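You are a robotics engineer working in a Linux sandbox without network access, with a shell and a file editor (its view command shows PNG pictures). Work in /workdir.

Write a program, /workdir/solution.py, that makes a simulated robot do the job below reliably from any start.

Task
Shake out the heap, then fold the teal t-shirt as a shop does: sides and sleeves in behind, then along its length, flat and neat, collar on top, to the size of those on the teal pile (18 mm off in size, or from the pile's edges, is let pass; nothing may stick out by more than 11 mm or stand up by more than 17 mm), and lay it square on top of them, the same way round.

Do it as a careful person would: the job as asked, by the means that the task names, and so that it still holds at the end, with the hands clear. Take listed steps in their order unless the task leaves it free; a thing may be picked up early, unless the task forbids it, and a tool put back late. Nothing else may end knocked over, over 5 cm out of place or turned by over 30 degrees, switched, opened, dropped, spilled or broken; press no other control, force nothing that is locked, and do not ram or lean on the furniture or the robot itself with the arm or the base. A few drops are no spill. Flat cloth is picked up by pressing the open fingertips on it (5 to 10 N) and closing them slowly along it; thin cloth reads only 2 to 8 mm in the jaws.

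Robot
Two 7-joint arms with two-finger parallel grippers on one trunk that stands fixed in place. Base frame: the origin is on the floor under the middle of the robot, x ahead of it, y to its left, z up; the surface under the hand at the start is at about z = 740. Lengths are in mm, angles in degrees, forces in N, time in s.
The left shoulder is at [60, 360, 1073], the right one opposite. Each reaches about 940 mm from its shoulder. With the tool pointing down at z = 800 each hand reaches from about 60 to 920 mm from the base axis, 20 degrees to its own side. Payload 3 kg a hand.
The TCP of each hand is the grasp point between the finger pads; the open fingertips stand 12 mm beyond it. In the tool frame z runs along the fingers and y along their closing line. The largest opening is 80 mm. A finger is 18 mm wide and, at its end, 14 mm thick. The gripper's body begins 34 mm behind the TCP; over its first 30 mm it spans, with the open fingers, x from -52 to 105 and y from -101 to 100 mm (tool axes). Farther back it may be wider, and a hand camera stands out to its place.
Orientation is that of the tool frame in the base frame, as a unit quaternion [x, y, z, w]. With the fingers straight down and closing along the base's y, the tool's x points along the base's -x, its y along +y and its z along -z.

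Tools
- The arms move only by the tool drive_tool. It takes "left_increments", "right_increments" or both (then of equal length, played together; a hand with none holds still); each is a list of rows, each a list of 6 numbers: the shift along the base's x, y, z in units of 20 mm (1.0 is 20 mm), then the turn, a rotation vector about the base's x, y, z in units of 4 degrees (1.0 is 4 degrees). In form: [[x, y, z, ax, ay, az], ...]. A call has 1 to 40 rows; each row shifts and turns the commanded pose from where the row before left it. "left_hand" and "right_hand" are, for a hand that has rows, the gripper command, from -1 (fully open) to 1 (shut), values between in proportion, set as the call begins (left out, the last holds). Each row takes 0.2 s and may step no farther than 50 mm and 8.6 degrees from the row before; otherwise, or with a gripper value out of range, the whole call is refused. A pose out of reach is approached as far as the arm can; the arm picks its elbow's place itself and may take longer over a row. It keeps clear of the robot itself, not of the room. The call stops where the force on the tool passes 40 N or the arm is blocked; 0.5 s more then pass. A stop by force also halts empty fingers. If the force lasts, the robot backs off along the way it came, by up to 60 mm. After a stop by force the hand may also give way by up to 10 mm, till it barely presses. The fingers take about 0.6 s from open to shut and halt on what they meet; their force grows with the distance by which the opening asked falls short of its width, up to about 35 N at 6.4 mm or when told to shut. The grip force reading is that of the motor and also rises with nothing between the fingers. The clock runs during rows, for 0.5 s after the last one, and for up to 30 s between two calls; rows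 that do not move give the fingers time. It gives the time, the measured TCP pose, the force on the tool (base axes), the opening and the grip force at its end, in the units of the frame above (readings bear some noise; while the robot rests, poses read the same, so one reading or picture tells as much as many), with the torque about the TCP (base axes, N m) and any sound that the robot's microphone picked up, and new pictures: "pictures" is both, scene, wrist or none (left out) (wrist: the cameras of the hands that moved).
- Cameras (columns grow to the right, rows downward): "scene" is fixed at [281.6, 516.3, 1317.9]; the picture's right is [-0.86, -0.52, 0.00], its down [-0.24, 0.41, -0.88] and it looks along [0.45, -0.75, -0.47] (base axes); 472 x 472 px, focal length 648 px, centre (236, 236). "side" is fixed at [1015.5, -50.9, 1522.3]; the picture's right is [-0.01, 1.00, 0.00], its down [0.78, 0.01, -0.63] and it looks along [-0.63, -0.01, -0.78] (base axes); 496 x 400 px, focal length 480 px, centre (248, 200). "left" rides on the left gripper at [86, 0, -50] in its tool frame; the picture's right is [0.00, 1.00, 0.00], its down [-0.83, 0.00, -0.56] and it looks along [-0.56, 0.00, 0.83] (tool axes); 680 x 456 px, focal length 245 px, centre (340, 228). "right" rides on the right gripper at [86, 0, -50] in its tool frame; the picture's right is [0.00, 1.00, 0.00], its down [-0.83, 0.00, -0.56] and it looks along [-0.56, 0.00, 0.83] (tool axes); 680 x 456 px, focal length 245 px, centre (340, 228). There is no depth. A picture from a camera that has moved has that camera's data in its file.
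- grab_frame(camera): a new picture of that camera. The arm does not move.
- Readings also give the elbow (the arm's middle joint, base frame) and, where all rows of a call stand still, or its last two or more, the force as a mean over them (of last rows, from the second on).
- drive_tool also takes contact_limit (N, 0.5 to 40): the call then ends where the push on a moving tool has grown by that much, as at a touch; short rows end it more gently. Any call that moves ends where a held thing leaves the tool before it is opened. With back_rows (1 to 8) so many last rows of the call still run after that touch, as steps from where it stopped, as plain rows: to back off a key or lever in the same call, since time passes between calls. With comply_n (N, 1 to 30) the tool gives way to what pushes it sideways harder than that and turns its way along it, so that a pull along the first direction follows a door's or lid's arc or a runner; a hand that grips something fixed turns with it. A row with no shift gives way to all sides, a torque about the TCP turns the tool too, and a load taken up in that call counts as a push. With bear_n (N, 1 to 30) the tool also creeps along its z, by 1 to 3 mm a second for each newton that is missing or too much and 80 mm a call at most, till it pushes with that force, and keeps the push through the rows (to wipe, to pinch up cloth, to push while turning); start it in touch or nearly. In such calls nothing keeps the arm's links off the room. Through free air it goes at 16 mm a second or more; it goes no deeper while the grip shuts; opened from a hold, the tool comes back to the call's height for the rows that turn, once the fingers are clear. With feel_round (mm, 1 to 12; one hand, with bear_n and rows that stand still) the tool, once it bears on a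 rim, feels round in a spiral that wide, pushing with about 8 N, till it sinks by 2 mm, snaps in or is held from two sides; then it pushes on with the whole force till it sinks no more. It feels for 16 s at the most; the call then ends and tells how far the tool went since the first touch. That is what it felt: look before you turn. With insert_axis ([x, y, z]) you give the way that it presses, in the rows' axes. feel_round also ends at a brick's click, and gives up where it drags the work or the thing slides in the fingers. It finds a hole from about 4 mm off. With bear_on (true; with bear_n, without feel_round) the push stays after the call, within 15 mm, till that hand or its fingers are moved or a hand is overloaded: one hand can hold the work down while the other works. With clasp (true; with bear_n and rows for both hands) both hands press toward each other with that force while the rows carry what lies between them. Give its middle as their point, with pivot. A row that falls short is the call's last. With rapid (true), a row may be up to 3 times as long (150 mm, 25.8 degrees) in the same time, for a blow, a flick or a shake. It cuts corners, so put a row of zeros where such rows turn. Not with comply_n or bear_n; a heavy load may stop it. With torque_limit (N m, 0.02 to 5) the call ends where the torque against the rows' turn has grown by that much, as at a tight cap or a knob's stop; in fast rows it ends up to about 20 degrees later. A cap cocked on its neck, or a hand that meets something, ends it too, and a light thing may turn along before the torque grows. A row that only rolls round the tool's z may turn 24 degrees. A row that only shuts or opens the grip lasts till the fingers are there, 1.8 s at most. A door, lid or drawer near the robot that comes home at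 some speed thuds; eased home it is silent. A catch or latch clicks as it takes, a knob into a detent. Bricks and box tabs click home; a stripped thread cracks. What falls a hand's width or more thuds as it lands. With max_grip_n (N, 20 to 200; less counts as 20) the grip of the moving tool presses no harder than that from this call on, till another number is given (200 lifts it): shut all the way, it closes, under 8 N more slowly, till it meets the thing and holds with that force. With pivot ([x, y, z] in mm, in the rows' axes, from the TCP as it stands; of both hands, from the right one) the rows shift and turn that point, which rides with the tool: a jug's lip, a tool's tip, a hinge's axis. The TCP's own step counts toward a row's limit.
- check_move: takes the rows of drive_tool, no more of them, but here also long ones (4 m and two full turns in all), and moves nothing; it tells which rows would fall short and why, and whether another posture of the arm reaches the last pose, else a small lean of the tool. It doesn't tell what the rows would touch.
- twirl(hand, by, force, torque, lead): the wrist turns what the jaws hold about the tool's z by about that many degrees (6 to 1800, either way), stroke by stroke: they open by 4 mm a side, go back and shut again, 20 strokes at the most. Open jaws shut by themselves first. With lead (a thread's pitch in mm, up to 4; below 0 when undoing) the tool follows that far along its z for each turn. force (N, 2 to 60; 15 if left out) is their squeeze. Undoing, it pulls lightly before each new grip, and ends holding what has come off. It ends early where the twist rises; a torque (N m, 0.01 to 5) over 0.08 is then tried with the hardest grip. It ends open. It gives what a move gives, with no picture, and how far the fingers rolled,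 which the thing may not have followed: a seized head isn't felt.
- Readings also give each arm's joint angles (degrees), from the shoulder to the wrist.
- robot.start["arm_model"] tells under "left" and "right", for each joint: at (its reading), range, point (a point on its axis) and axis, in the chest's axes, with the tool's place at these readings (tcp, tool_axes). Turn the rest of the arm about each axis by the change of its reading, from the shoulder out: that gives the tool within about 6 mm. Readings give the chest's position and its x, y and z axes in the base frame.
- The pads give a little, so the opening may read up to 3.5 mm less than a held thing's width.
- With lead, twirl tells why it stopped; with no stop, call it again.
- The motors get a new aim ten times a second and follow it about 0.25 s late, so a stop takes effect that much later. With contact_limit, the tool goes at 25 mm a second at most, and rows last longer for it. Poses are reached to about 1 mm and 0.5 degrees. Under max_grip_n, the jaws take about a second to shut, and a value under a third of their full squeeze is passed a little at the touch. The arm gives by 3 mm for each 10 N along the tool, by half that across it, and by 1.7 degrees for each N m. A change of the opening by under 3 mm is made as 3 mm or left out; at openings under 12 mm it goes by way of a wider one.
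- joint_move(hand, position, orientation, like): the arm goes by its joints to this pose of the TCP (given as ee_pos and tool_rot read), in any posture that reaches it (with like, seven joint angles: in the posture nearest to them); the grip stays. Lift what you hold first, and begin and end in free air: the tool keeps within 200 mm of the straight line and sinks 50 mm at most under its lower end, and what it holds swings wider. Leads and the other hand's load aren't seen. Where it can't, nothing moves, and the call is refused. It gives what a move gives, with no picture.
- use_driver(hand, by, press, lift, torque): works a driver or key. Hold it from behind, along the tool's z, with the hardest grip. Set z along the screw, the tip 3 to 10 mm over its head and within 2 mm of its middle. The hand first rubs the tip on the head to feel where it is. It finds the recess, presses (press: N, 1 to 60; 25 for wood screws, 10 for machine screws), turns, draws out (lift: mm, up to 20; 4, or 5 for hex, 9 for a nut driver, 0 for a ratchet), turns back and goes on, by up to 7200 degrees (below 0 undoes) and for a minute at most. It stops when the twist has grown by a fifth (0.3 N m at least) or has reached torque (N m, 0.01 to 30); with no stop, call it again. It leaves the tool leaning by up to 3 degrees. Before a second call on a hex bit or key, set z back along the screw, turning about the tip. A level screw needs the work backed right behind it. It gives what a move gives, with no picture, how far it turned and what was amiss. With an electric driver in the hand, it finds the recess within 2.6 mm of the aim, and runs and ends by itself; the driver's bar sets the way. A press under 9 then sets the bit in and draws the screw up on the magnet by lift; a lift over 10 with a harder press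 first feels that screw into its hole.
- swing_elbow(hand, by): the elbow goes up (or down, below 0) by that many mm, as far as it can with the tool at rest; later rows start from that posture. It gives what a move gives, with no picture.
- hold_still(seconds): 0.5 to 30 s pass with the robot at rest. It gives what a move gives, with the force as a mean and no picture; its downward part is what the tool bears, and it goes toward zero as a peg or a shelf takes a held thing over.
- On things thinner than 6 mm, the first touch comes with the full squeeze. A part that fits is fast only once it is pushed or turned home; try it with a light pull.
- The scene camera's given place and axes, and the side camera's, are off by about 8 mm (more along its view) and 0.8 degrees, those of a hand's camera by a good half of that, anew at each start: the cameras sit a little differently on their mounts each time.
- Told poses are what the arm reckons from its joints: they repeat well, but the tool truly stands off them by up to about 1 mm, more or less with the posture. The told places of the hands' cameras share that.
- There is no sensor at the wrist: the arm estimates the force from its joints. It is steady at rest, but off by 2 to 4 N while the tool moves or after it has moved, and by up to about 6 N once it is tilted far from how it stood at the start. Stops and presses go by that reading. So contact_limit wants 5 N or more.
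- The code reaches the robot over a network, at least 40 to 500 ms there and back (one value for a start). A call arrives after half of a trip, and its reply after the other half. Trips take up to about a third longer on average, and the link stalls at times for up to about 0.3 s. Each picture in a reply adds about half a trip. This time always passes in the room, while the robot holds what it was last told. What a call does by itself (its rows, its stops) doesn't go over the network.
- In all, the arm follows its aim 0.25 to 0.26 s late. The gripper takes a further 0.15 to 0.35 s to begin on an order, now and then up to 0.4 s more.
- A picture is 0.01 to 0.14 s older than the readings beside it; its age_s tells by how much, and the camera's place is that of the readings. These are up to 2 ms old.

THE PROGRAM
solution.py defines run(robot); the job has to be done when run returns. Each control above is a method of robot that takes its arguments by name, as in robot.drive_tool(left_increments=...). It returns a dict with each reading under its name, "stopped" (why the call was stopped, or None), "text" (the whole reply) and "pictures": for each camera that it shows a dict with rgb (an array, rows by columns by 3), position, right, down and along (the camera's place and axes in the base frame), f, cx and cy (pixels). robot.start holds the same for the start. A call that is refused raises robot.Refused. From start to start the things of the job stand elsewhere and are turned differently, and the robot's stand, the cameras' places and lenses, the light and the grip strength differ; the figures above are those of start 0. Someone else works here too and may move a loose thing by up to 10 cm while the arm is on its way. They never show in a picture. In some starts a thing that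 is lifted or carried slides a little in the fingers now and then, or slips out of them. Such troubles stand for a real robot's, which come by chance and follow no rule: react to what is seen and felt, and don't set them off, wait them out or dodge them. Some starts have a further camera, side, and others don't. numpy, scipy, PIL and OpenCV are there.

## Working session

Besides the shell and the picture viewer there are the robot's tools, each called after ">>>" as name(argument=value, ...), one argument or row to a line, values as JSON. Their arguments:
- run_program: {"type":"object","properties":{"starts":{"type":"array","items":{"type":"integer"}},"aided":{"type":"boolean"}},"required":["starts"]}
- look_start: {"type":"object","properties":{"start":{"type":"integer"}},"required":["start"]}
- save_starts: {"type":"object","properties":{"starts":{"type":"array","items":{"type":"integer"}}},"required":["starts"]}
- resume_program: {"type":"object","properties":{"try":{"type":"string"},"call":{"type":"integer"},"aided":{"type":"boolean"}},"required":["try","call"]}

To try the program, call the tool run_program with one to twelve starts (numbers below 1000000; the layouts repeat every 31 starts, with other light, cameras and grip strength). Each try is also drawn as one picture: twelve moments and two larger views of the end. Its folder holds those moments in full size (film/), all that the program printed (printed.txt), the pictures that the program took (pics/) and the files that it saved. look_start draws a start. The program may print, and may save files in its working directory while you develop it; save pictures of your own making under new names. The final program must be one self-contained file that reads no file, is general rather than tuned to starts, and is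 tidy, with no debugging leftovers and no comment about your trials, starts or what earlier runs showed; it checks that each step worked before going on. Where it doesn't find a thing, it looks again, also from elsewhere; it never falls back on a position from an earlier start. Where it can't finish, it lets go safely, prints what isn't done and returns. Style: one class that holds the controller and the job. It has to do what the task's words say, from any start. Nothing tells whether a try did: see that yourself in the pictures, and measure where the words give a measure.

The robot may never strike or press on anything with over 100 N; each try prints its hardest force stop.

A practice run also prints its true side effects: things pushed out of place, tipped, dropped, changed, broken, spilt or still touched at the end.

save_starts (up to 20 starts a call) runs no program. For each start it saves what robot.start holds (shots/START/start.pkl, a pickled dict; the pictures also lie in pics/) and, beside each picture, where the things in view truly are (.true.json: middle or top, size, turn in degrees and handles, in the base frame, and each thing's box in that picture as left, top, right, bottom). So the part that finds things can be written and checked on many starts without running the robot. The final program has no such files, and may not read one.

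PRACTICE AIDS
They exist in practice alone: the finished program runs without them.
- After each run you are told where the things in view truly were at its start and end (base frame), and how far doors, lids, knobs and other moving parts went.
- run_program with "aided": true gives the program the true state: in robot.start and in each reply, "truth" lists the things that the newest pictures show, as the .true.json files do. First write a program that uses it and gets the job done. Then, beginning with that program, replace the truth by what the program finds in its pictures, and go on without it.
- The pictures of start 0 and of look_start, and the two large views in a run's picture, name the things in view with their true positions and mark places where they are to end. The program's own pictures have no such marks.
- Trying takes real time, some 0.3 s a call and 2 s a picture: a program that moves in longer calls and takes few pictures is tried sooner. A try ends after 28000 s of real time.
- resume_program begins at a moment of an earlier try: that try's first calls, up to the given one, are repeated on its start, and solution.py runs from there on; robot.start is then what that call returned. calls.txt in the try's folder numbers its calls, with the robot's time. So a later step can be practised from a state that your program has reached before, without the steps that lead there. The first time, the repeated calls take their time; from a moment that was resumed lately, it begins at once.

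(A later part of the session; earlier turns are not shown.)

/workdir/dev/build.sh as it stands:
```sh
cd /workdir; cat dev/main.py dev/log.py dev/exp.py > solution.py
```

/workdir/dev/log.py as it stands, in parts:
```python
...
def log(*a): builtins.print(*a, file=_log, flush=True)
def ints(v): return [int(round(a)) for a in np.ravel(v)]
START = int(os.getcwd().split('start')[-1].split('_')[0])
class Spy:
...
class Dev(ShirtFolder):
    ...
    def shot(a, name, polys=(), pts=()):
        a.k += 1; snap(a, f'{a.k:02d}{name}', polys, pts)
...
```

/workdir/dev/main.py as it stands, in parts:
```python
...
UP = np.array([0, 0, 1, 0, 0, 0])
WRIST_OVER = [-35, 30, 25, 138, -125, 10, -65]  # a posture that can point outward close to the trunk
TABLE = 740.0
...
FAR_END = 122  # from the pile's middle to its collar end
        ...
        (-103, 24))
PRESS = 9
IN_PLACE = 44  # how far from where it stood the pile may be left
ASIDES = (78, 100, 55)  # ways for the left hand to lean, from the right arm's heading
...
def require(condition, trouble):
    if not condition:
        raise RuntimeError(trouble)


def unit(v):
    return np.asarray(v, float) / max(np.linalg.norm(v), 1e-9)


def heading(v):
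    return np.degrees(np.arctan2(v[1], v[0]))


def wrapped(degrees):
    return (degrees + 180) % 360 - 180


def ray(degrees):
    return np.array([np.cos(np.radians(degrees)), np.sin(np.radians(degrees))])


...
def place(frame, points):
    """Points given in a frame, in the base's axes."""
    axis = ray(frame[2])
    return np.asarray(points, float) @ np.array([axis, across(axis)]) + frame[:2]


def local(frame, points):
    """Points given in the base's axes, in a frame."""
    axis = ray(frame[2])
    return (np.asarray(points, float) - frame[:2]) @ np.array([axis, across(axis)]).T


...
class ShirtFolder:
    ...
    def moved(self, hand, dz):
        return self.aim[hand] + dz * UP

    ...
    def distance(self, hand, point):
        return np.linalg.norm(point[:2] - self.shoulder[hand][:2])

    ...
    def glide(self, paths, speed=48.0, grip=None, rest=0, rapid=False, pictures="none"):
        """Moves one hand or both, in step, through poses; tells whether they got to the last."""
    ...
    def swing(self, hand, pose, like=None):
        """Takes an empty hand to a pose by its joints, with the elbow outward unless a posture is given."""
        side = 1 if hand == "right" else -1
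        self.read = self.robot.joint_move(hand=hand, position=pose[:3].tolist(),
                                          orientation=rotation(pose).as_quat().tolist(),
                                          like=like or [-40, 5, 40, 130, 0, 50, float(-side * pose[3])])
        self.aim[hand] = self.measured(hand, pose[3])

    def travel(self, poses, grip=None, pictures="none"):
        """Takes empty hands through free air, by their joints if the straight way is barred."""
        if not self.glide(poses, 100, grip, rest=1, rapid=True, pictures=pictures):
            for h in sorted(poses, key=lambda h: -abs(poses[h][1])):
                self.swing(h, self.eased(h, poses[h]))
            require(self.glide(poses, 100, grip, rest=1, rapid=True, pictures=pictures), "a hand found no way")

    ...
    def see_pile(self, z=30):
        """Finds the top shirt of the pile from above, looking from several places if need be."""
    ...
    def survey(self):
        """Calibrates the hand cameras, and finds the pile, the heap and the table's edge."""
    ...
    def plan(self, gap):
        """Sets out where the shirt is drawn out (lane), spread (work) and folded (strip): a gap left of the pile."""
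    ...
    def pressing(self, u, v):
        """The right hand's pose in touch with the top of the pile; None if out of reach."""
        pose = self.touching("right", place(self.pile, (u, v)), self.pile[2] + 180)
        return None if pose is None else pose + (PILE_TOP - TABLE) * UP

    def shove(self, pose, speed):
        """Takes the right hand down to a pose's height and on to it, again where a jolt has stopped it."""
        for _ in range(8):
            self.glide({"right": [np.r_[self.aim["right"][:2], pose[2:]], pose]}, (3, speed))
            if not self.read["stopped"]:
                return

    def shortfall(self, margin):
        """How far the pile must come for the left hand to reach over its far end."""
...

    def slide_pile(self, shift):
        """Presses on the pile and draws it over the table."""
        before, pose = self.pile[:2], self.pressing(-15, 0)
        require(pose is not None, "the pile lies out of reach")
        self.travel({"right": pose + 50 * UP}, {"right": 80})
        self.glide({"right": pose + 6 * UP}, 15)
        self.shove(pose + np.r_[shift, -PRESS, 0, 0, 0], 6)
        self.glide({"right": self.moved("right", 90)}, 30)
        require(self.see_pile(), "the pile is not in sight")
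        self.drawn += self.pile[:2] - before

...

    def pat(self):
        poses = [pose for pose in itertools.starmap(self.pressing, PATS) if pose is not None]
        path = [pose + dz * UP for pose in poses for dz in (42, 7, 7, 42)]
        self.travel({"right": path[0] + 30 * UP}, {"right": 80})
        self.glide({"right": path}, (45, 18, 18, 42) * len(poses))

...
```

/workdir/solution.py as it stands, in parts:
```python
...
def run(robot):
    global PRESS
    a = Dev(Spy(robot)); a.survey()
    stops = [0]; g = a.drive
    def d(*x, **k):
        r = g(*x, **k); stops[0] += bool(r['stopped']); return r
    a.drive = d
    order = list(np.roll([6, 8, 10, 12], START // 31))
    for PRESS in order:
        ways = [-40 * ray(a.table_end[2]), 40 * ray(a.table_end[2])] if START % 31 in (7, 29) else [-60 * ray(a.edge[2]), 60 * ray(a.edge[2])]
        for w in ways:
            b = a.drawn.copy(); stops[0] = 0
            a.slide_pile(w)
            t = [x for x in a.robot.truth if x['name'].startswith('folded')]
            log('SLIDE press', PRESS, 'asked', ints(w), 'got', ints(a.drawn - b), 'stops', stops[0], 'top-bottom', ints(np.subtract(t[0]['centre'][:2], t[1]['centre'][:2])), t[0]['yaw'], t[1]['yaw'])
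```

```bash
cd /workdir; python3 - <<'E'
p='dev/main.py'; s=open(p).read()
def rep(a,b):
    global s
    assert s.count(a)==1,(s.count(a),a); s=s.replace(a,b)
rep('PRESS = 9\n','')
i=s.index('    def slide_pile(self, shift):'); j=s.index('    def pat(self):')
s=s[:i]+'''    def push_pile(self, goal, within, leans):
        """Pushes the pile by its lowest shirt until it stands at an offset from where it was found."""
        for lean, like in itertools.product(leans, (None, WRIST_OVER)):
            shift, before = goal - self.drawn, self.pile[:2].copy()
            if np.linalg.norm(shift) < within:
                return
            turn = 90 * round(wrapped(heading(shift) - self.pile[2]) / 90)
            axis, half = ray(self.pile[2] + turn), 107 if turn % 180 else FAR_END
            behind, end = (np.r_[before - half * axis + offset, TABLE + 19, heading(axis) + 180, lean * axis]
                           for offset in (-28 * axis, shift - 8 * unit(shift)))
            try:
                self.swing("right", behind + 100 * UP, like)
            except self.robot.Refused:
                continue
            if self.glide({"right": behind}, 25, {"right": 80}) and abs(self.aim["right"][2] - behind[2]) < 3:
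                self.shove(end, 10)
            back = self.aim["right"] - np.r_[30 * axis, 0, 0, 0, 0]
            self.glide({"right": [back, back + 110 * UP]}, 30)
            self.pile[:2] = before + shift / 2
            require(self.see_pile(30 + 20 * self.laid), "the pile is not in sight")
            self.drawn += self.pile[:2] - before
        require(np.linalg.norm(goal - self.drawn) < within, "the pile did not go where it was pushed")

    def make_room(self):
        """Plans the work; where the left hand would not reach it, nudges the pile aside and keeps close to it."""
        self.plan(38)
        if self.distance("left", place(self.work, (60, 128))) > 860:
            spare = local(self.table_end, self.pile[:2] - self.drawn)[0] - 110
            self.push_pile(-np.clip(spare, 0, IN_PLACE - 3) * ray(self.table_end[2]), 10, (8, 0))
            self.plan(12)

    def draw_pile_near(self):
        """Finds the pile again and, if it is too far for the left hand, presses on it and draws it nearer."""
        require(self.see_pile(), "the pile is not in sight")
        for _ in range(6):
            if self.shortfall(0) == 0:
                return
            before, pose = self.pile[:2], self.pressing(-15, 0)
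            require(pose is not None, "the pile lies out of reach")
            self.travel({"right": pose + 50 * UP}, {"right": 80})
            self.glide({"right": pose + 6 * UP}, 15)
            self.shove(pose + np.r_[-(self.shortfall(12) + 8) * ray(self.edge[2]), -11, 0, 0, 0], 6)
            self.glide({"right": self.moved("right", 90)}, 30)
            require(self.see_pile(), "the pile is not in sight")
            self.drawn += self.pile[:2] - before
        require(self.shortfall(-15) == 0, "the pile lies out of reach")

    def push_pile_back(self):
        self.push_pile(np.zeros(2), IN_PLACE, (28, 22, 16))

'''+s[j:]
open(p,'w').write(s)
E
cat > dev/exp.py <<'E'
def run(robot):
    a = Dev(Spy(robot)); a.survey()
    def rep(note):
        t = [x for x in a.robot.truth if x['name'].startswith('folded')]
        log('SLIDE', note, 'drawn', ints(a.drawn), int(np.linalg.norm(a.drawn)), 'top-bottom', ints(np.subtract(t[0]['centre'][:2], t[1]['centre'][:2])), t[0]['yaw'], t[1]['yaw'], 'calls', a.robot.n)
        a.shot('pile')
    rep('start')
    a.make_room(); rep('room')
    a.push_pile(-63 * ray(a.table_end[2]), 10, (8, 0)); rep('flush')
    k = START // 31 % 3
    a.push_pile(-[0, 30, 30][k] * ray(a.table_end[2]), 12, [(28, 22, 16), (28, 22, 16), (16, 12)][k]); rep(f'back{k}')
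E
cp dev/exp.py dev/exp_050.py; sh dev/build.sh; python3 -c "import solution" 2>&1 | tail -1
```

```text
ValueError: invalid literal for int() with base 10: '/workdir'
```

>>> run_program(
  starts=[7,38,69,29,60,91],
  aided=true,
)

```text
start 7: the program ran to its end; ended at 68 s after 29 calls; force stops 0; side effects: none; picture: runs/050_start7/film.png
truly, at the start (base frame, mm): teal t-shirt middle [707.0, -8.0, 770.0], its own corners (two of the hem, then the upper outer ends) [[645.0, 42.0, 742.0], [685.0, -30.0, 745.0], [661.0, -82.0, 741.0], [693.0, 96.0, 741.0]], the middle of its top edge [787.0, -71.0, 749.0], 18% lying open; folded teal t-shirt middle [526.0, -219.0, 771.0], turned -138.0 degrees; folded teal t-shirt middle [533.0, -225.0, 750.0], turned -140.0 degrees
truly, at the end (base frame, mm): teal t-shirt middle [707.0, -8.0, 770.0], its own corners (two of the hem, then the upper outer ends) [[645.0, 42.0, 742.0], [685.0, -30.0, 745.0], [661.0, -82.0, 741.0], [693.0, 96.0, 741.0]], the middle of its top edge [787.0, -71.0, 749.0], 18% lying open; folded teal t-shirt middle [530.0, -224.0, 771.0], turned -144.0 degrees; folded teal t-shirt middle [522.0, -235.0, 750.0], turned -145.0 degrees

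start 38: the program ran to its end; ended at 63 s after 30 calls; force stops 1, the hardest at 40 N; side effects: none; picture: runs/050_start38/film.png
truly, at the start (base frame, mm): teal t-shirt middle [707.0, -8.0, 770.0], its own corners (two of the hem, then the upper outer ends) [[645.0, 42.0, 742.0], [685.0, -30.0, 745.0], [661.0, -82.0, 741.0], [693.0, 96.0, 741.0]], the middle of its top edge [787.0, -71.0, 749.0], 18% lying open; folded teal t-shirt middle [526.0, -219.0, 771.0], turned -138.0 degrees; folded teal t-shirt middle [533.0, -225.0, 750.0], turned -140.0 degrees
truly, at the end (base frame, mm): teal t-shirt middle [707.0, -8.0, 770.0], its own corners (two of the hem, then the upper outer ends) [[645.0, 42.0, 742.0], [685.0, -30.0, 745.0], [661.0, -82.0, 741.0], [693.0, 96.0, 741.0]], the middle of its top edge [787.0, -71.0, 749.0], 18% lying open; folded teal t-shirt middle [507.0, -245.0, 771.0], turned -146.0 degrees; folded teal t-shirt middle [500.0, -255.0, 750.0], turned -147.0 degrees

start 69: the program ran to its end; ended at 72 s after 29 calls; force stops 0; side effects: none; picture: runs/050_start69/film.png
truly, at the start (base frame, mm): teal t-shirt middle [707.0, -8.0, 770.0], its own corners (two of the hem, then the upper outer ends) [[645.0, 42.0, 742.0], [685.0, -30.0, 745.0], [661.0, -82.0, 741.0], [693.0, 96.0, 741.0]], the middle of its top edge [787.0, -71.0, 749.0], 18% lying open; folded teal t-shirt middle [526.0, -219.0, 771.0], turned -138.0 degrees; folded teal t-shirt middle [533.0, -225.0, 750.0], turned -140.0 degrees
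truly, at the end (base frame, mm): teal t-shirt middle [707.0, -8.0, 770.0], its own corners (two of the hem, then the upper outer ends) [[645.0, 42.0, 742.0], [685.0, -30.0, 745.0], [661.0, -82.0, 741.0], [693.0, 96.0, 741.0]], the middle of its top edge [787.0, -71.0, 749.0], 18% lying open; folded teal t-shirt middle [508.0, -245.0, 771.0], turned -147.0 degrees; folded teal t-shirt middle [504.0, -255.0, 750.0], turned -148.0 degrees

start 29: the program ran to its end; ended at 99 s after 41 calls; force stops 7, the hardest at 42 N; side effects: none; picture: runs/050_start29/film.png
truly, at the start (base frame, mm): teal t-shirt middle [687.0, 64.0, 770.0], its own corners (two of the hem, then the upper outer ends) [[649.0, 135.0, 742.0], [658.0, 52.0, 745.0], [616.0, 14.0, 741.0], [714.0, 165.0, 741.0]], the middle of its top edge [736.0, -25.0, 749.0], 18% lying open; folded teal t-shirt middle [557.0, -167.0, 771.0], turned -140.0 degrees; folded teal t-shirt middle [562.0, -175.0, 750.0], turned -143.0 degrees
truly, at the end (base frame, mm): teal t-shirt middle [687.0, 64.0, 770.0], its own corners (two of the hem, then the upper outer ends) [[649.0, 135.0, 742.0], [658.0, 52.0, 745.0], [616.0, 14.0, 741.0], [714.0, 165.0, 741.0]], the middle of its top edge [736.0, -25.0, 749.0], 18% lying open; folded teal t-shirt middle [556.0, -171.0, 771.0], turned -145.0 degrees; folded teal t-shirt middle [552.0, -183.0, 750.0], turned -147.0 degrees

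start 60: the program ran to its end; ended at 81 s after 37 calls; force stops 3, the hardest at 40 N; side effects: none; picture: runs/050_start60/film.png
truly, at the start (base frame, mm): teal t-shirt middle [687.0, 64.0, 770.0], its own corners (two of the hem, then the upper outer ends) [[649.0, 135.0, 742.0], [658.0, 52.0, 745.0], [616.0, 14.0, 741.0], [714.0, 165.0, 741.0]], the middle of its top edge [736.0, -25.0, 749.0], 18% lying open; folded teal t-shirt middle [557.0, -167.0, 771.0], turned -140.0 degrees; folded teal t-shirt middle [562.0, -175.0, 750.0], turned -143.0 degrees
truly, at the end (base frame, mm): teal t-shirt middle [687.0, 64.0, 770.0], its own corners (two of the hem, then the upper outer ends) [[649.0, 135.0, 742.0], [658.0, 52.0, 745.0], [616.0, 14.0, 741.0], [714.0, 165.0, 741.0]], the middle of its top edge [736.0, -25.0, 749.0], 18% lying open; folded teal t-shirt middle [534.0, -192.0, 771.0], turned -146.0 degrees; folded teal t-shirt middle [531.0, -201.0, 750.0], turned -148.0 degrees

start 91: the program ran to its end; ended at 76 s after 29 calls; force stops 0; side effects: none; picture: runs/050_start91/film.png
truly, at the start (base frame, mm): teal t-shirt middle [687.0, 64.0, 770.0], its own corners (two of the hem, then the upper outer ends) [[649.0, 135.0, 742.0], [658.0, 52.0, 745.0], [616.0, 14.0, 741.0], [714.0, 165.0, 741.0]], the middle of its top edge [736.0, -25.0, 749.0], 18% lying open; folded teal t-shirt middle [557.0, -167.0, 771.0], turned -140.0 degrees; folded teal t-shirt middle [562.0, -175.0, 750.0], turned -143.0 degrees
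truly, at the end (base frame, mm): teal t-shirt middle [687.0, 64.0, 770.0], its own corners (two of the hem, then the upper outer ends) [[649.0, 135.0, 742.0], [658.0, 52.0, 745.0], [616.0, 14.0, 741.0], [714.0, 165.0, 741.0]], the middle of its top edge [736.0, -25.0, 749.0], 18% lying open; folded teal t-shirt middle [536.0, -194.0, 771.0], turned -145.0 degrees; folded teal t-shirt middle [536.0, -203.0, 750.0], turned -146.0 degrees
```

```bash
cd /workdir; grep SLIDE runs/050_start*/log.txt; wc -l dev/main.py; cat dev/exp.py
```

```text
runs/050_start29/log.txt:SLIDE start drawn [0, 0] 0 top-bottom [-5, 8] -140.0 -143.0 calls 5
runs/050_start29/log.txt:SLIDE room drawn [-38, -24] 44 top-bottom [-3, 10] -145.0 -147.0 calls 10
runs/050_start29/log.txt:SLIDE flush drawn [-51, -42] 65 top-bottom [-2, 7] -147.0 -150.0 calls 20
runs/050_start29/log.txt:SLIDE back0 drawn [-2, -3] 3 top-bottom [4, 12] -145.0 -147.0 calls 39
runs/050_start38/log.txt:SLIDE start drawn [0, 0] 0 top-bottom [-7, 6] -138.0 -140.0 calls 5
runs/050_start38/log.txt:SLIDE room drawn [-36, -24] 43 top-bottom [-3, 10] -142.0 -145.0 calls 10
runs/050_start38/log.txt:SLIDE flush drawn [-49, -42] 64 top-bottom [-1, 7] -146.0 -148.0 calls 20
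runs/050_start38/log.txt:SLIDE back1 drawn [-20, -24] 31 top-bottom [7, 10] -146.0 -147.0 calls 29
runs/050_start60/log.txt:SLIDE start drawn [0, 0] 0 top-bottom [-5, 8] -140.0 -143.0 calls 5
runs/050_start60/log.txt:SLIDE room drawn [-36, -24] 43 top-bottom [-3, 10] -145.0 -147.0 calls 10
runs/050_start60/log.txt:SLIDE flush drawn [-50, -42] 65 top-bottom [-3, 7] -147.0 -150.0 calls 20
runs/050_start60/log.txt:SLIDE back1 drawn [-24, -23] 33 top-bottom [3, 9] -146.0 -148.0 calls 35
runs/050_start69/log.txt:SLIDE start drawn [0, 0] 0 top-bottom [-7, 6] -138.0 -140.0 calls 5
runs/050_start69/log.txt:SLIDE room drawn [-37, -25] 44 top-bottom [-3, 9] -142.0 -145.0 calls 10
runs/050_start69/log.txt:SLIDE flush drawn [-49, -42] 64 top-bottom [-1, 7] -145.0 -148.0 calls 20
runs/050_start69/log.txt:SLIDE back2 drawn [-19, -25] 31 top-bottom [4, 10] -147.0 -148.0 calls 28
runs/050_start7/log.txt:SLIDE start drawn [0, 0] 0 top-bottom [-7, 6] -138.0 -140.0 calls 5
runs/050_start7/log.txt:SLIDE room drawn [-36, -25] 43 top-bottom [-4, 9] -142.0 -145.0 calls 10
runs/050_start7/log.txt:SLIDE flush drawn [-49, -42] 64 top-bottom [-2, 8] -145.0 -148.0 calls 20
runs/050_start7/log.txt:SLIDE back0 drawn [4, -4] 5 top-bottom [8, 11] -144.0 -145.0 calls 28
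runs/050_start91/log.txt:SLIDE start drawn [0, 0] 0 top-bottom [-5, 8] -140.0 -143.0 calls 5
runs/050_start91/log.txt:SLIDE room drawn [-38, -25] 45 top-bottom [-3, 10] -145.0 -147.0 calls 10
runs/050_start91/log.txt:SLIDE flush drawn [-50, -43] 66 top-bottom [-3, 6] -148.0 -151.0 calls 20
runs/050_start91/log.txt:SLIDE back2 drawn [-22, -26] 33 top-bottom [0, 9] -145.0 -146.0 calls 28
1037 dev/main.py
def run(robot):
    a = Dev(Spy(robot)); a.survey()
    def rep(note):
        t = [x for x in a.robot.truth if x['name'].startswith('folded')]
        log('SLIDE', note, 'drawn', ints(a.drawn), int(np.linalg.norm(a.drawn)), 'top-bottom', ints(np.subtract(t[0]['centre'][:2], t[1]['centre'][:2])), t[0]['yaw'], t[1]['yaw'], 'calls', a.robot.n)
        a.shot('pile')
    rep('start')
    a.make_room(); rep('room')
    a.push_pile(-63 * ray(a.table_end[2]), 10, (8, 0)); rep('flush')
    k = START // 31 % 3
    a.push_pile(-[0, 30, 30][k] * ray(a.table_end[2]), 12, [(28, 22, 16), (28, 22, 16), (16, 12)][k]); rep(f'back{k}')
```

```bash
cd /workdir; sed -n 1,380p dev/main.py
```

```text
"""Shakes out a t-shirt, folds it as a shop does and lays it on the pile.

Each fold is made in the air: the hands pinch the cloth on the crease, lift it so that the rest hangs behind, and
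lay it down again. All that is seen comes from the hand cameras, redrawn as seen from above.

A pose is (x, y, z, yaw, lean along x, lean along y); at yaw 0 the fingers close along the base's y.
A frame is (x, y, heading). In the shirt's pattern u runs from the collar to the hem and v across.
"""
import itertools
from types import SimpleNamespace

import cv2
import numpy as np
from scipy.optimize import least_squares
from scipy.spatial import cKDTree
from scipy.spatial.transform import Rotation

HANDS = ("left", "right")
DOWN = Rotation.from_quat([0, 1, 0, 0])
UP = np.array([0, 0, 1, 0, 0, 0])
WRIST_OVER = [-35, 30, 25, 138, -125, 10, -65]  # a posture that can point outward close to the trunk
TABLE = 740.0
PILE_TOP = TABLE + 41
HALF = np.array([(13, 0), (9, 28), (0, 51), (13, 64), (47, 147), (119, 266), (214, 210), (202, 169),
                 (478, 170)], float)  # half of the open shirt's outline: collar, shoulder, sleeve, side, hem
LENGTH = HALF[-1, 0]
CREASE = 99  # from the shirt's middle line to where its sides are folded in
INSET = 18  # from the strip's edges to the pinches that fold it along its length
FAR_END = 122  # from the pile's middle to its collar end
PATS = ((55, 24), (55, -24), (80, 0), (28, 0), (0, -24), (0, 24), (-28, 0), (-55, 24), (-55, -24), (-103, -24),
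        (-103, 24))
IN_PLACE = 44  # how far from where it stood the pile may be left
ASIDES = (78, 100, 55)  # ways for the left hand to lean, from the right arm's heading
TRIES = 14


# ---- geometry ----

def require(condition, trouble):
    if not condition:
        raise RuntimeError(trouble)


def unit(v):
    return np.asarray(v, float) / max(np.linalg.norm(v), 1e-9)


def heading(v):
    return np.degrees(np.arctan2(v[1], v[0]))


def wrapped(degrees):
    return (degrees + 180) % 360 - 180


def ray(degrees):
    return np.array([np.cos(np.radians(degrees)), np.sin(np.radians(degrees))])


def across(v):
    return np.array([-v[1], v[0]])


def rotation(pose):
    lean = Rotation.from_rotvec([pose[5], -pose[4], 0], degrees=True)
    return lean * Rotation.from_euler("z", pose[3], degrees=True) * DOWN


def leaned(point, z, yaw, lean):
    """The leaned pose whose fingers stay in the upright plane that they have at that yaw."""
    tilt = Rotation.from_rotvec([lean[1], -lean[0], 0], degrees=True)
    ridge = tilt.inv().apply(np.cross(np.r_[across(ray(yaw)), 0], tilt.apply([0, 0, 1])))
    return np.r_[point, z, yaw + wrapped(heading(ridge) - yaw), lean]


def increments(track):
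    """The rows of drive_tool that lead through these poses."""
    track = np.array(track)
    turns = Rotation.concatenate([rotation(p) for p in track])
    return np.c_[np.diff(track[:, :3], axis=0) / 20, (turns[1:] * turns[:-1].inv()).as_rotvec(degrees=True) / 4]


def place(frame, points):
    """Points given in a frame, in the base's axes."""
    axis = ray(frame[2])
    return np.asarray(points, float) @ np.array([axis, across(axis)]) + frame[:2]


def local(frame, points):
    """Points given in the base's axes, in a frame."""
    axis = ray(frame[2])
    return (np.asarray(points, float) - frame[:2]) @ np.array([axis, across(axis)]).T


def encloses(outline, point):
    return cv2.pointPolygonTest(outline.astype("f4"), tuple(float(c) for c in point), False) > 0


def box(length, width):
    return np.array([(1, 1), (-1, 1), (-1, -1), (1, -1)]) * [length / 2, width / 2]


def trace(polygon, step=4.0):
    """Evenly spaced points round a polygon, with their outward normals."""
    ring = np.vstack([polygon, polygon[:1]])
    way = np.r_[0, np.cumsum(np.linalg.norm(np.diff(ring, axis=0), axis=1))]
    at = np.linspace(0, way[-1], max(int(way[-1] / step), 8), endpoint=False)
    points = np.c_[np.interp(at, way, ring[:, 0]), np.interp(at, way, ring[:, 1])]
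    along = np.roll(points, -1, 0) - np.roll(points, 1, 0)
    along /= np.linalg.norm(along, axis=1, keepdims=True) + 1e-9
    turn = np.sign(cv2.contourArea(points.astype("f4"), oriented=True))
    return points, turn * np.c_[along[:, 1], -along[:, 0]]


def pattern(folded=0):
    """The traced outline of the shirt with so many of its sides folded in, the one of negative v first."""
    narrow = np.vstack([HALF[:4], (np.interp(CREASE, HALF[3:5, 1], HALF[3:5, 0]), CREASE), (LENGTH, CREASE)])
    far, near = (narrow if folded > k else HALF for k in (1, 0))
    return trace(np.vstack([far, near[:0:-1] * [1, -1]]))


def sleeve(side):
    """The stretch of the open shirt's outline round one sleeve."""
    points, normals = pattern()
    near = np.linalg.norm(points - (120, 180 * side), axis=1) < 125
    return points[near], normals[near]


# ---- pictures ----

def project(cam, points):
    d = np.asarray(points, float) - cam["position"]
    depth = np.maximum(d @ cam["along"], 1e-3)
    return np.stack([cam["cx"] + cam["f"] * (d @ cam["right"]) / depth,
                     cam["cy"] + cam["f"] * (d @ cam["down"]) / depth], -1) - 0.5


def sight_lines(cam, pixels):
    p = np.asarray(pixels, float) + 0.5
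    rays = (cam["along"] + np.outer((p[:, 0] - cam["cx"]) / cam["f"], cam["right"])
            + np.outer((p[:, 1] - cam["cy"]) / cam["f"], cam["down"]))
    return rays / np.linalg.norm(rays, axis=1, keepdims=True)


def corrected(cam, mount):
    """A hand camera's data with its mount's offset (mm) and twist (degrees), in its own axes, put right."""
    axes = np.array([cam["right"], cam["down"], cam["along"]])
    right, down, along = Rotation.from_rotvec(mount[3:6], degrees=True).as_matrix().T @ axes
    return dict(cam, position=cam["position"] + mount[:3] @ axes, right=right, down=down, along=along)


def top_view(cam, z, centre, half=520, step=1.5):
    """A picture redrawn as seen from straight above on a level plane, with masks of what is seen and what is teal."""
    origin, steps = np.asarray(centre, float) - half, step * np.arange(int(2 * half / step))
    x, y = np.meshgrid(origin[0] + steps, origin[1] + steps)
    uv = np.clip(project(cam, np.stack([x, y, np.full_like(x, z)], -1)), -9, 9999).astype("f4")
    rgb = cv2.remap(cam["rgb"].astype("f4"), uv[..., 0], uv[..., 1], cv2.INTER_LINEAR)
    seen = (uv.min(-1) > 1) & (uv < np.array(cam["rgb"].shape[1::-1]) - 2).all(-1)
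    r, g, b = cv2.split(cv2.GaussianBlur(rgb, (0, 0), 1.0))
    cold = (g + b) / 2
    teal = ((cold - r > 0.08 * (cold + r) + 2) & (g > 1.1 * r) & seen).astype("u1")
    teal = cv2.morphologyEx(teal, cv2.MORPH_OPEN, np.ones((3, 3), "u1"))
    return SimpleNamespace(cam=cam, z=z, origin=origin, step=step, rgb=rgb, seen=seen, teal=teal)


def cells(view, points):
    return np.round((np.asarray(points) - view.origin) / view.step).astype("i4")


def outlines(view, mask, least=4000):
    """The outlines of a mask's patches of at least that area, the largest first."""
    found = cv2.findContours(mask, cv2.RETR_EXTERNAL, cv2.CHAIN_APPROX_NONE)[0]
    found = sorted((c for c in found if cv2.contourArea(c) * view.step ** 2 > least), key=cv2.contourArea)
    return [c[:, 0] * view.step + view.origin for c in found[::-1]]


def prints(view, least=300):
    """The middles of the light patches that teal cloth surrounds."""
    found, tree = cv2.findContours(view.teal, cv2.RETR_CCOMP, cv2.CHAIN_APPROX_NONE)
    middles = []
    for contour, link in zip(found, tree[0] if found else []):
        m = cv2.moments(contour)
        if link[3] >= 0 and m["m00"] * view.step ** 2 > least:
            red, _, blue = np.median(view.rgb[cv2.fillPoly(np.zeros_like(view.teal), [contour], 1) > 0], axis=0)
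            if blue > 0.74 * red and red > 1.3 * np.median(view.rgb[view.teal > 0][:, 0]):
                middles.append(np.array([m["m10"], m["m01"]]) / m["m00"] * view.step + view.origin)
    return middles


def calibrate(shots, centre):
    """The mounts of the hand cameras at which the sight lines to the same features meet."""
    sift = cv2.SIFT_create(900, contrastThreshold=0.008, enable_precise_upscale=True)
    marks = []
    for _, cam in shots:
        view = top_view(cam, TABLE + 20, centre, 450, 1.6)
        grey = np.clip(view.rgb.mean(2), 0, 255).astype("u1")
        keys, codes = sift.detectAndCompute(grey, cv2.erode(view.seen.astype("u1"), np.ones((15, 15), "u1")))
        at = np.array([k.pt for k in keys]).reshape(-1, 2) * view.step + view.origin
        marks.append(SimpleNamespace(at=at, pixels=project(cam, np.c_[at, np.full(len(at), view.z)]), codes=codes))
    pairs = []
    for (j, b), (i, a) in itertools.combinations(enumerate(marks), 2):
        if min(len(a.at), len(b.at)) > 1:
            good = np.array([(m.queryIdx, m.trainIdx) for m, n in cv2.BFMatcher().knnMatch(a.codes, b.codes, 2)
                             if m.distance < 0.8 * n.distance], int).reshape(-1, 2)
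            good = good[np.linalg.norm(a.at[good[:, 0]] - b.at[good[:, 1]], axis=1) < 45]
            pairs.append((i, j, a.pixels[good[:, 0]], b.pixels[good[:, 1]]))

    def misses(mounts):
        cams = [corrected(cam, mounts.reshape(2, -1)[HANDS.index(hand)]) for hand, cam in shots]
        gaps = [mounts / np.tile([5, 5, 5, 0.5, 0.5, 0.5], 2)]
        for i, j, first, second in pairs:
            normal = np.cross(sight_lines(cams[i], first), sight_lines(cams[j], second))
            base = cams[i]["position"] - cams[j]["position"]
            gaps.append(normal @ base / (np.linalg.norm(normal, axis=1) + 0.03))
        return np.concatenate(gaps)

    x = np.zeros(12)
    for scale in (5.0, 1.0):
        x = least_squares(misses, x, loss="cauchy", f_scale=scale, max_nfev=15).x
    return dict(zip(HANDS, x.reshape(2, -1)))


# ---- shapes ----

def settle(model, outline, frame, reaches=(25, 15, 10, 7, 7), weights=1):
    """Slides a traced model onto a seen outline; gives the frame and each model point's miss."""
    points, normals = model
    seen, seen_normals = trace(outline, 3.0)
    seen_normals = sum(np.roll(seen_normals, k, 0) for k in (-1, 0, 1)) / 3
    tree = cKDTree(np.c_[seen, 14 * seen_normals])
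    frame = np.array(frame, float)
    for reach in (*reaches, None):
        p, n = place(frame, points), place(np.r_[0, 0, frame[2]], normals)
        miss, nearest = tree.query(np.c_[p, 14 * n])
        if reach is None:
            return frame, miss
        w = weights / (1 + (miss / reach) ** 4)
        arm = p - frame[:2]
        jacobian = np.c_[n, np.radians(arm[:, 0] * n[:, 1] - arm[:, 1] * n[:, 0])]
        gap = ((seen[nearest] - p) * n).sum(1)
        frame += np.linalg.solve(jacobian.T @ (jacobian * w[:, None]) + 0.05 * np.eye(3), jacobian.T @ (w * gap))


def closest(fits):
    return max(fits, key=lambda fit: np.sum(1 / (1 + (fit[1] / 10) ** 4)))


def match(model, outline, headings=range(0, 360, 8)):
    """The frame at which most of a traced model lies on a seen outline, with each point's miss."""
    size, cell = 192, 6.0
    middle = model[0].mean(0)
    seen, seen_normals = trace(outline)
    origin = seen.mean(0) - cell * size / 2

    def field(points, normals):
        grid = np.zeros((size, size), complex)
        at = np.round(points / cell).astype(int) % size
        np.add.at(grid, (at[:, 0], at[:, 1]), normals[:, 0] + 1j * normals[:, 1])
        return np.fft.fft2(grid)

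    k = np.fft.fftfreq(size)
    target = field(seen - origin, seen_normals) * np.exp(-2 * (np.pi * 1.5) ** 2 * (k[:, None] ** 2 + k ** 2))
    guesses = []
    for angle in headings:
        turn = np.r_[0, 0, angle]
        score = np.fft.ifft2(target * field(place(turn, model[0] - middle), place(turn, model[1])).conj()).real
        best = np.unravel_index(score.argmax(), score.shape)
        guesses.append((score.max(), np.r_[origin + cell * np.array(best) - place(turn, middle), angle]))
    return closest(settle(model, outline, frame) for _, frame in sorted(guesses, key=lambda g: -g[0])[:5])


def square_up(outline, frame, size):
    """Sets each side of a rectangle on the outline; gives its frame, its size and the share of it that was seen."""
    points, normals = trace(outline, 2.0)
    frame, size = np.array(frame, float), np.array(size, float)
    for reach in (30, 18, 10, 8):
        p, n = local(frame, points), local(np.r_[0, 0, frame[2]], normals)
        sides, turns, weights, share = np.array([size / 2, -size / 2]).T, [], [], []
        for axis, (k, sign) in itertools.product((0, 1), enumerate((1, -1))):
            near = ((abs(p[:, axis] - sides[axis, k]) < reach) & (sign * n[:, axis] > 0.6)
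                    & (abs(p[:, 1 - axis]) < 0.45 * size[1 - axis]))
            share.append(min(near.sum() * 2.0 / (0.9 * size[1 - axis]), 1))
            if near.sum() > 15:
                slope, sides[axis, k] = np.polyfit(p[near, 1 - axis], p[near, axis], 1)
                turns.append(slope if axis else -slope)
                weights.append(p[near, 1 - axis].var() * near.sum())
        turn = np.average(turns, weights=weights) if turns else 0.0
        frame = np.r_[place(frame, sides.mean(1)), frame[2] + np.degrees(turn)]
        size = sides[:, 0] - sides[:, 1]
    return frame, size, float(np.mean(share))


def find_pile(view):
    """The folded shirt that shows its print, as (frame with its axis toward the collar, size); else None."""
    size, to_middle, found = (225, 200), 39, []
    model = trace(box(*size))
    for middle, outline in itertools.product(prints(view, 4000), outlines(view, view.teal)):
        if encloses(outline, middle):
            frame, _ = closest(settle(model, outline, np.r_[middle + to_middle * ray(a), a]) for a in range(0, 360, 15))
            found.append(min((square_up(outline, frame + [0, 0, a], size) for a in (0, 90, 180, 270)),
                             key=lambda f: np.linalg.norm(local(f[0], middle) + [to_middle, 0]) - 30 * f[2]))
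    frame, size, share = max(found, key=lambda f: f[2], default=(None, None, 0))
    return (np.r_[frame[:2], wrapped(frame[2])], size) if share > 0.8 else None


def find_table(views, point):
    """Points on the outline of the table top round a point on it."""
    votes = seen = 0
    for view in views:
        r, _, b = cv2.split(cv2.blur(view.rgb, (3, 3)) + 1)
        warmth = np.log(r / b) + 0.15 * np.log(r)
        cloth = cv2.dilate(view.teal, np.ones((7, 7), "u1")) > 0
        near = cv2.circle(np.zeros_like(view.teal), tuple(cells(view, point)), int(190 / view.step), 1, -1) > 0
        wood = np.percentile(warmth[near & view.seen & ~cloth], 65)
        votes = votes + (((warmth > wood - 0.2) | cloth) & view.seen)
        seen = seen + view.seen
    top = cv2.morphologyEx((votes > 0.5 * seen).astype("u1"), cv2.MORPH_OPEN, np.ones((9, 9), "u1"))
    found = outlines(views[0], top)
    require(found, "the table is not in sight")
    return trace(found[0])[0]


def find_edge(table, point, headings):
    """The table's edge that lies behind a point, as a frame whose axis points inward along one of the headings."""
    lines = []
    for angle in headings:
        depth = table @ ray(angle)
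        facing = (depth < np.asarray(point) @ ray(angle)) & (np.linalg.norm(table - point, axis=1) < 600)
        counts, bins = np.histogram(depth[facing], np.arange(-1000, 1000, 3.0))
        counts = np.convolve(counts, [1, 2, 1], "same")
        lines.append((counts.max(), np.r_[(bins[counts.argmax()] + 1.5) * ray(angle), angle]))
    return max(lines, key=lambda line: line[0])[1]


def tips(outline):
    """(point, outward direction) of an outline's corners, the sharpest first."""
    points, _ = trace(outline, 3.0)
    found, kept = [], []
    for i in set(cv2.convexHull(points.astype("f4"), returnPoints=False)[:, 0]):
        a, b = (unit(points[(i + k) % len(points)] - points[i]) for k in (-15, 15))
        found.append((a @ b, points[i], -unit(a + b)))
    for _, tip, way in sorted(found, key=lambda t: -t[0]):
        if all(np.linalg.norm(tip - other) > 40 for other, _ in kept):
            kept.append((tip, way))
    return kept


class ShirtFolder:
    def __init__(self, robot):
        self.robot = robot
        self.read = robot.start
        chest = np.array(robot.start["chest position"])
        self.shoulder = {h: chest + robot.start["arm_model"][h]["point"][0] for h in HANDS}
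        self.aim = {h: self.measured(h, 0.0) for h in HANDS}
        self.mount = {h: np.zeros(6) for h in HANDS}
        self.pile = self.pile_size = self.edge = self.table_end = None
        self.depth = self.hem_side = self.lane = self.work = self.strip = None
        self.middle = self.outline = self.model = self.frame = self.next_corner = None
        self.face_up = self.laid = False
        self.missed, self.drawn = np.zeros(2), np.zeros(2)
        self.regrips = self.room = self.aside = 0

    # ---- the arms ----

    def measured(self, hand, near_yaw):
        turn = Rotation.from_quat(self.read[hand + "_tool_rot"])
        z = turn.apply([0, 0, 1])
        pose = np.r_[self.read[hand + "_ee_pos"], 0, unit(z[:2]) * np.degrees(np.arccos(np.clip(-z[2], -1, 1)))]
        yaw = (rotation(pose).inv() * turn).as_rotvec(degrees=True)[2]
        pose[3] = near_yaw + wrapped(-yaw - near_yaw)
        return pose

    def moved(self, hand, dz):
        return self.aim[hand] + dz * UP

    def stretch(self, hand, pose):
        """How far the wrist is from the shoulder; the arm spans from 235 to 713."""
        lean = np.radians(np.linalg.norm(pose[4:]))
        z = np.r_[np.sin(lean) * unit(pose[4:]), -np.cos(lean)]
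        to = pose[:3] - 207 * z - self.shoulder[hand]
```

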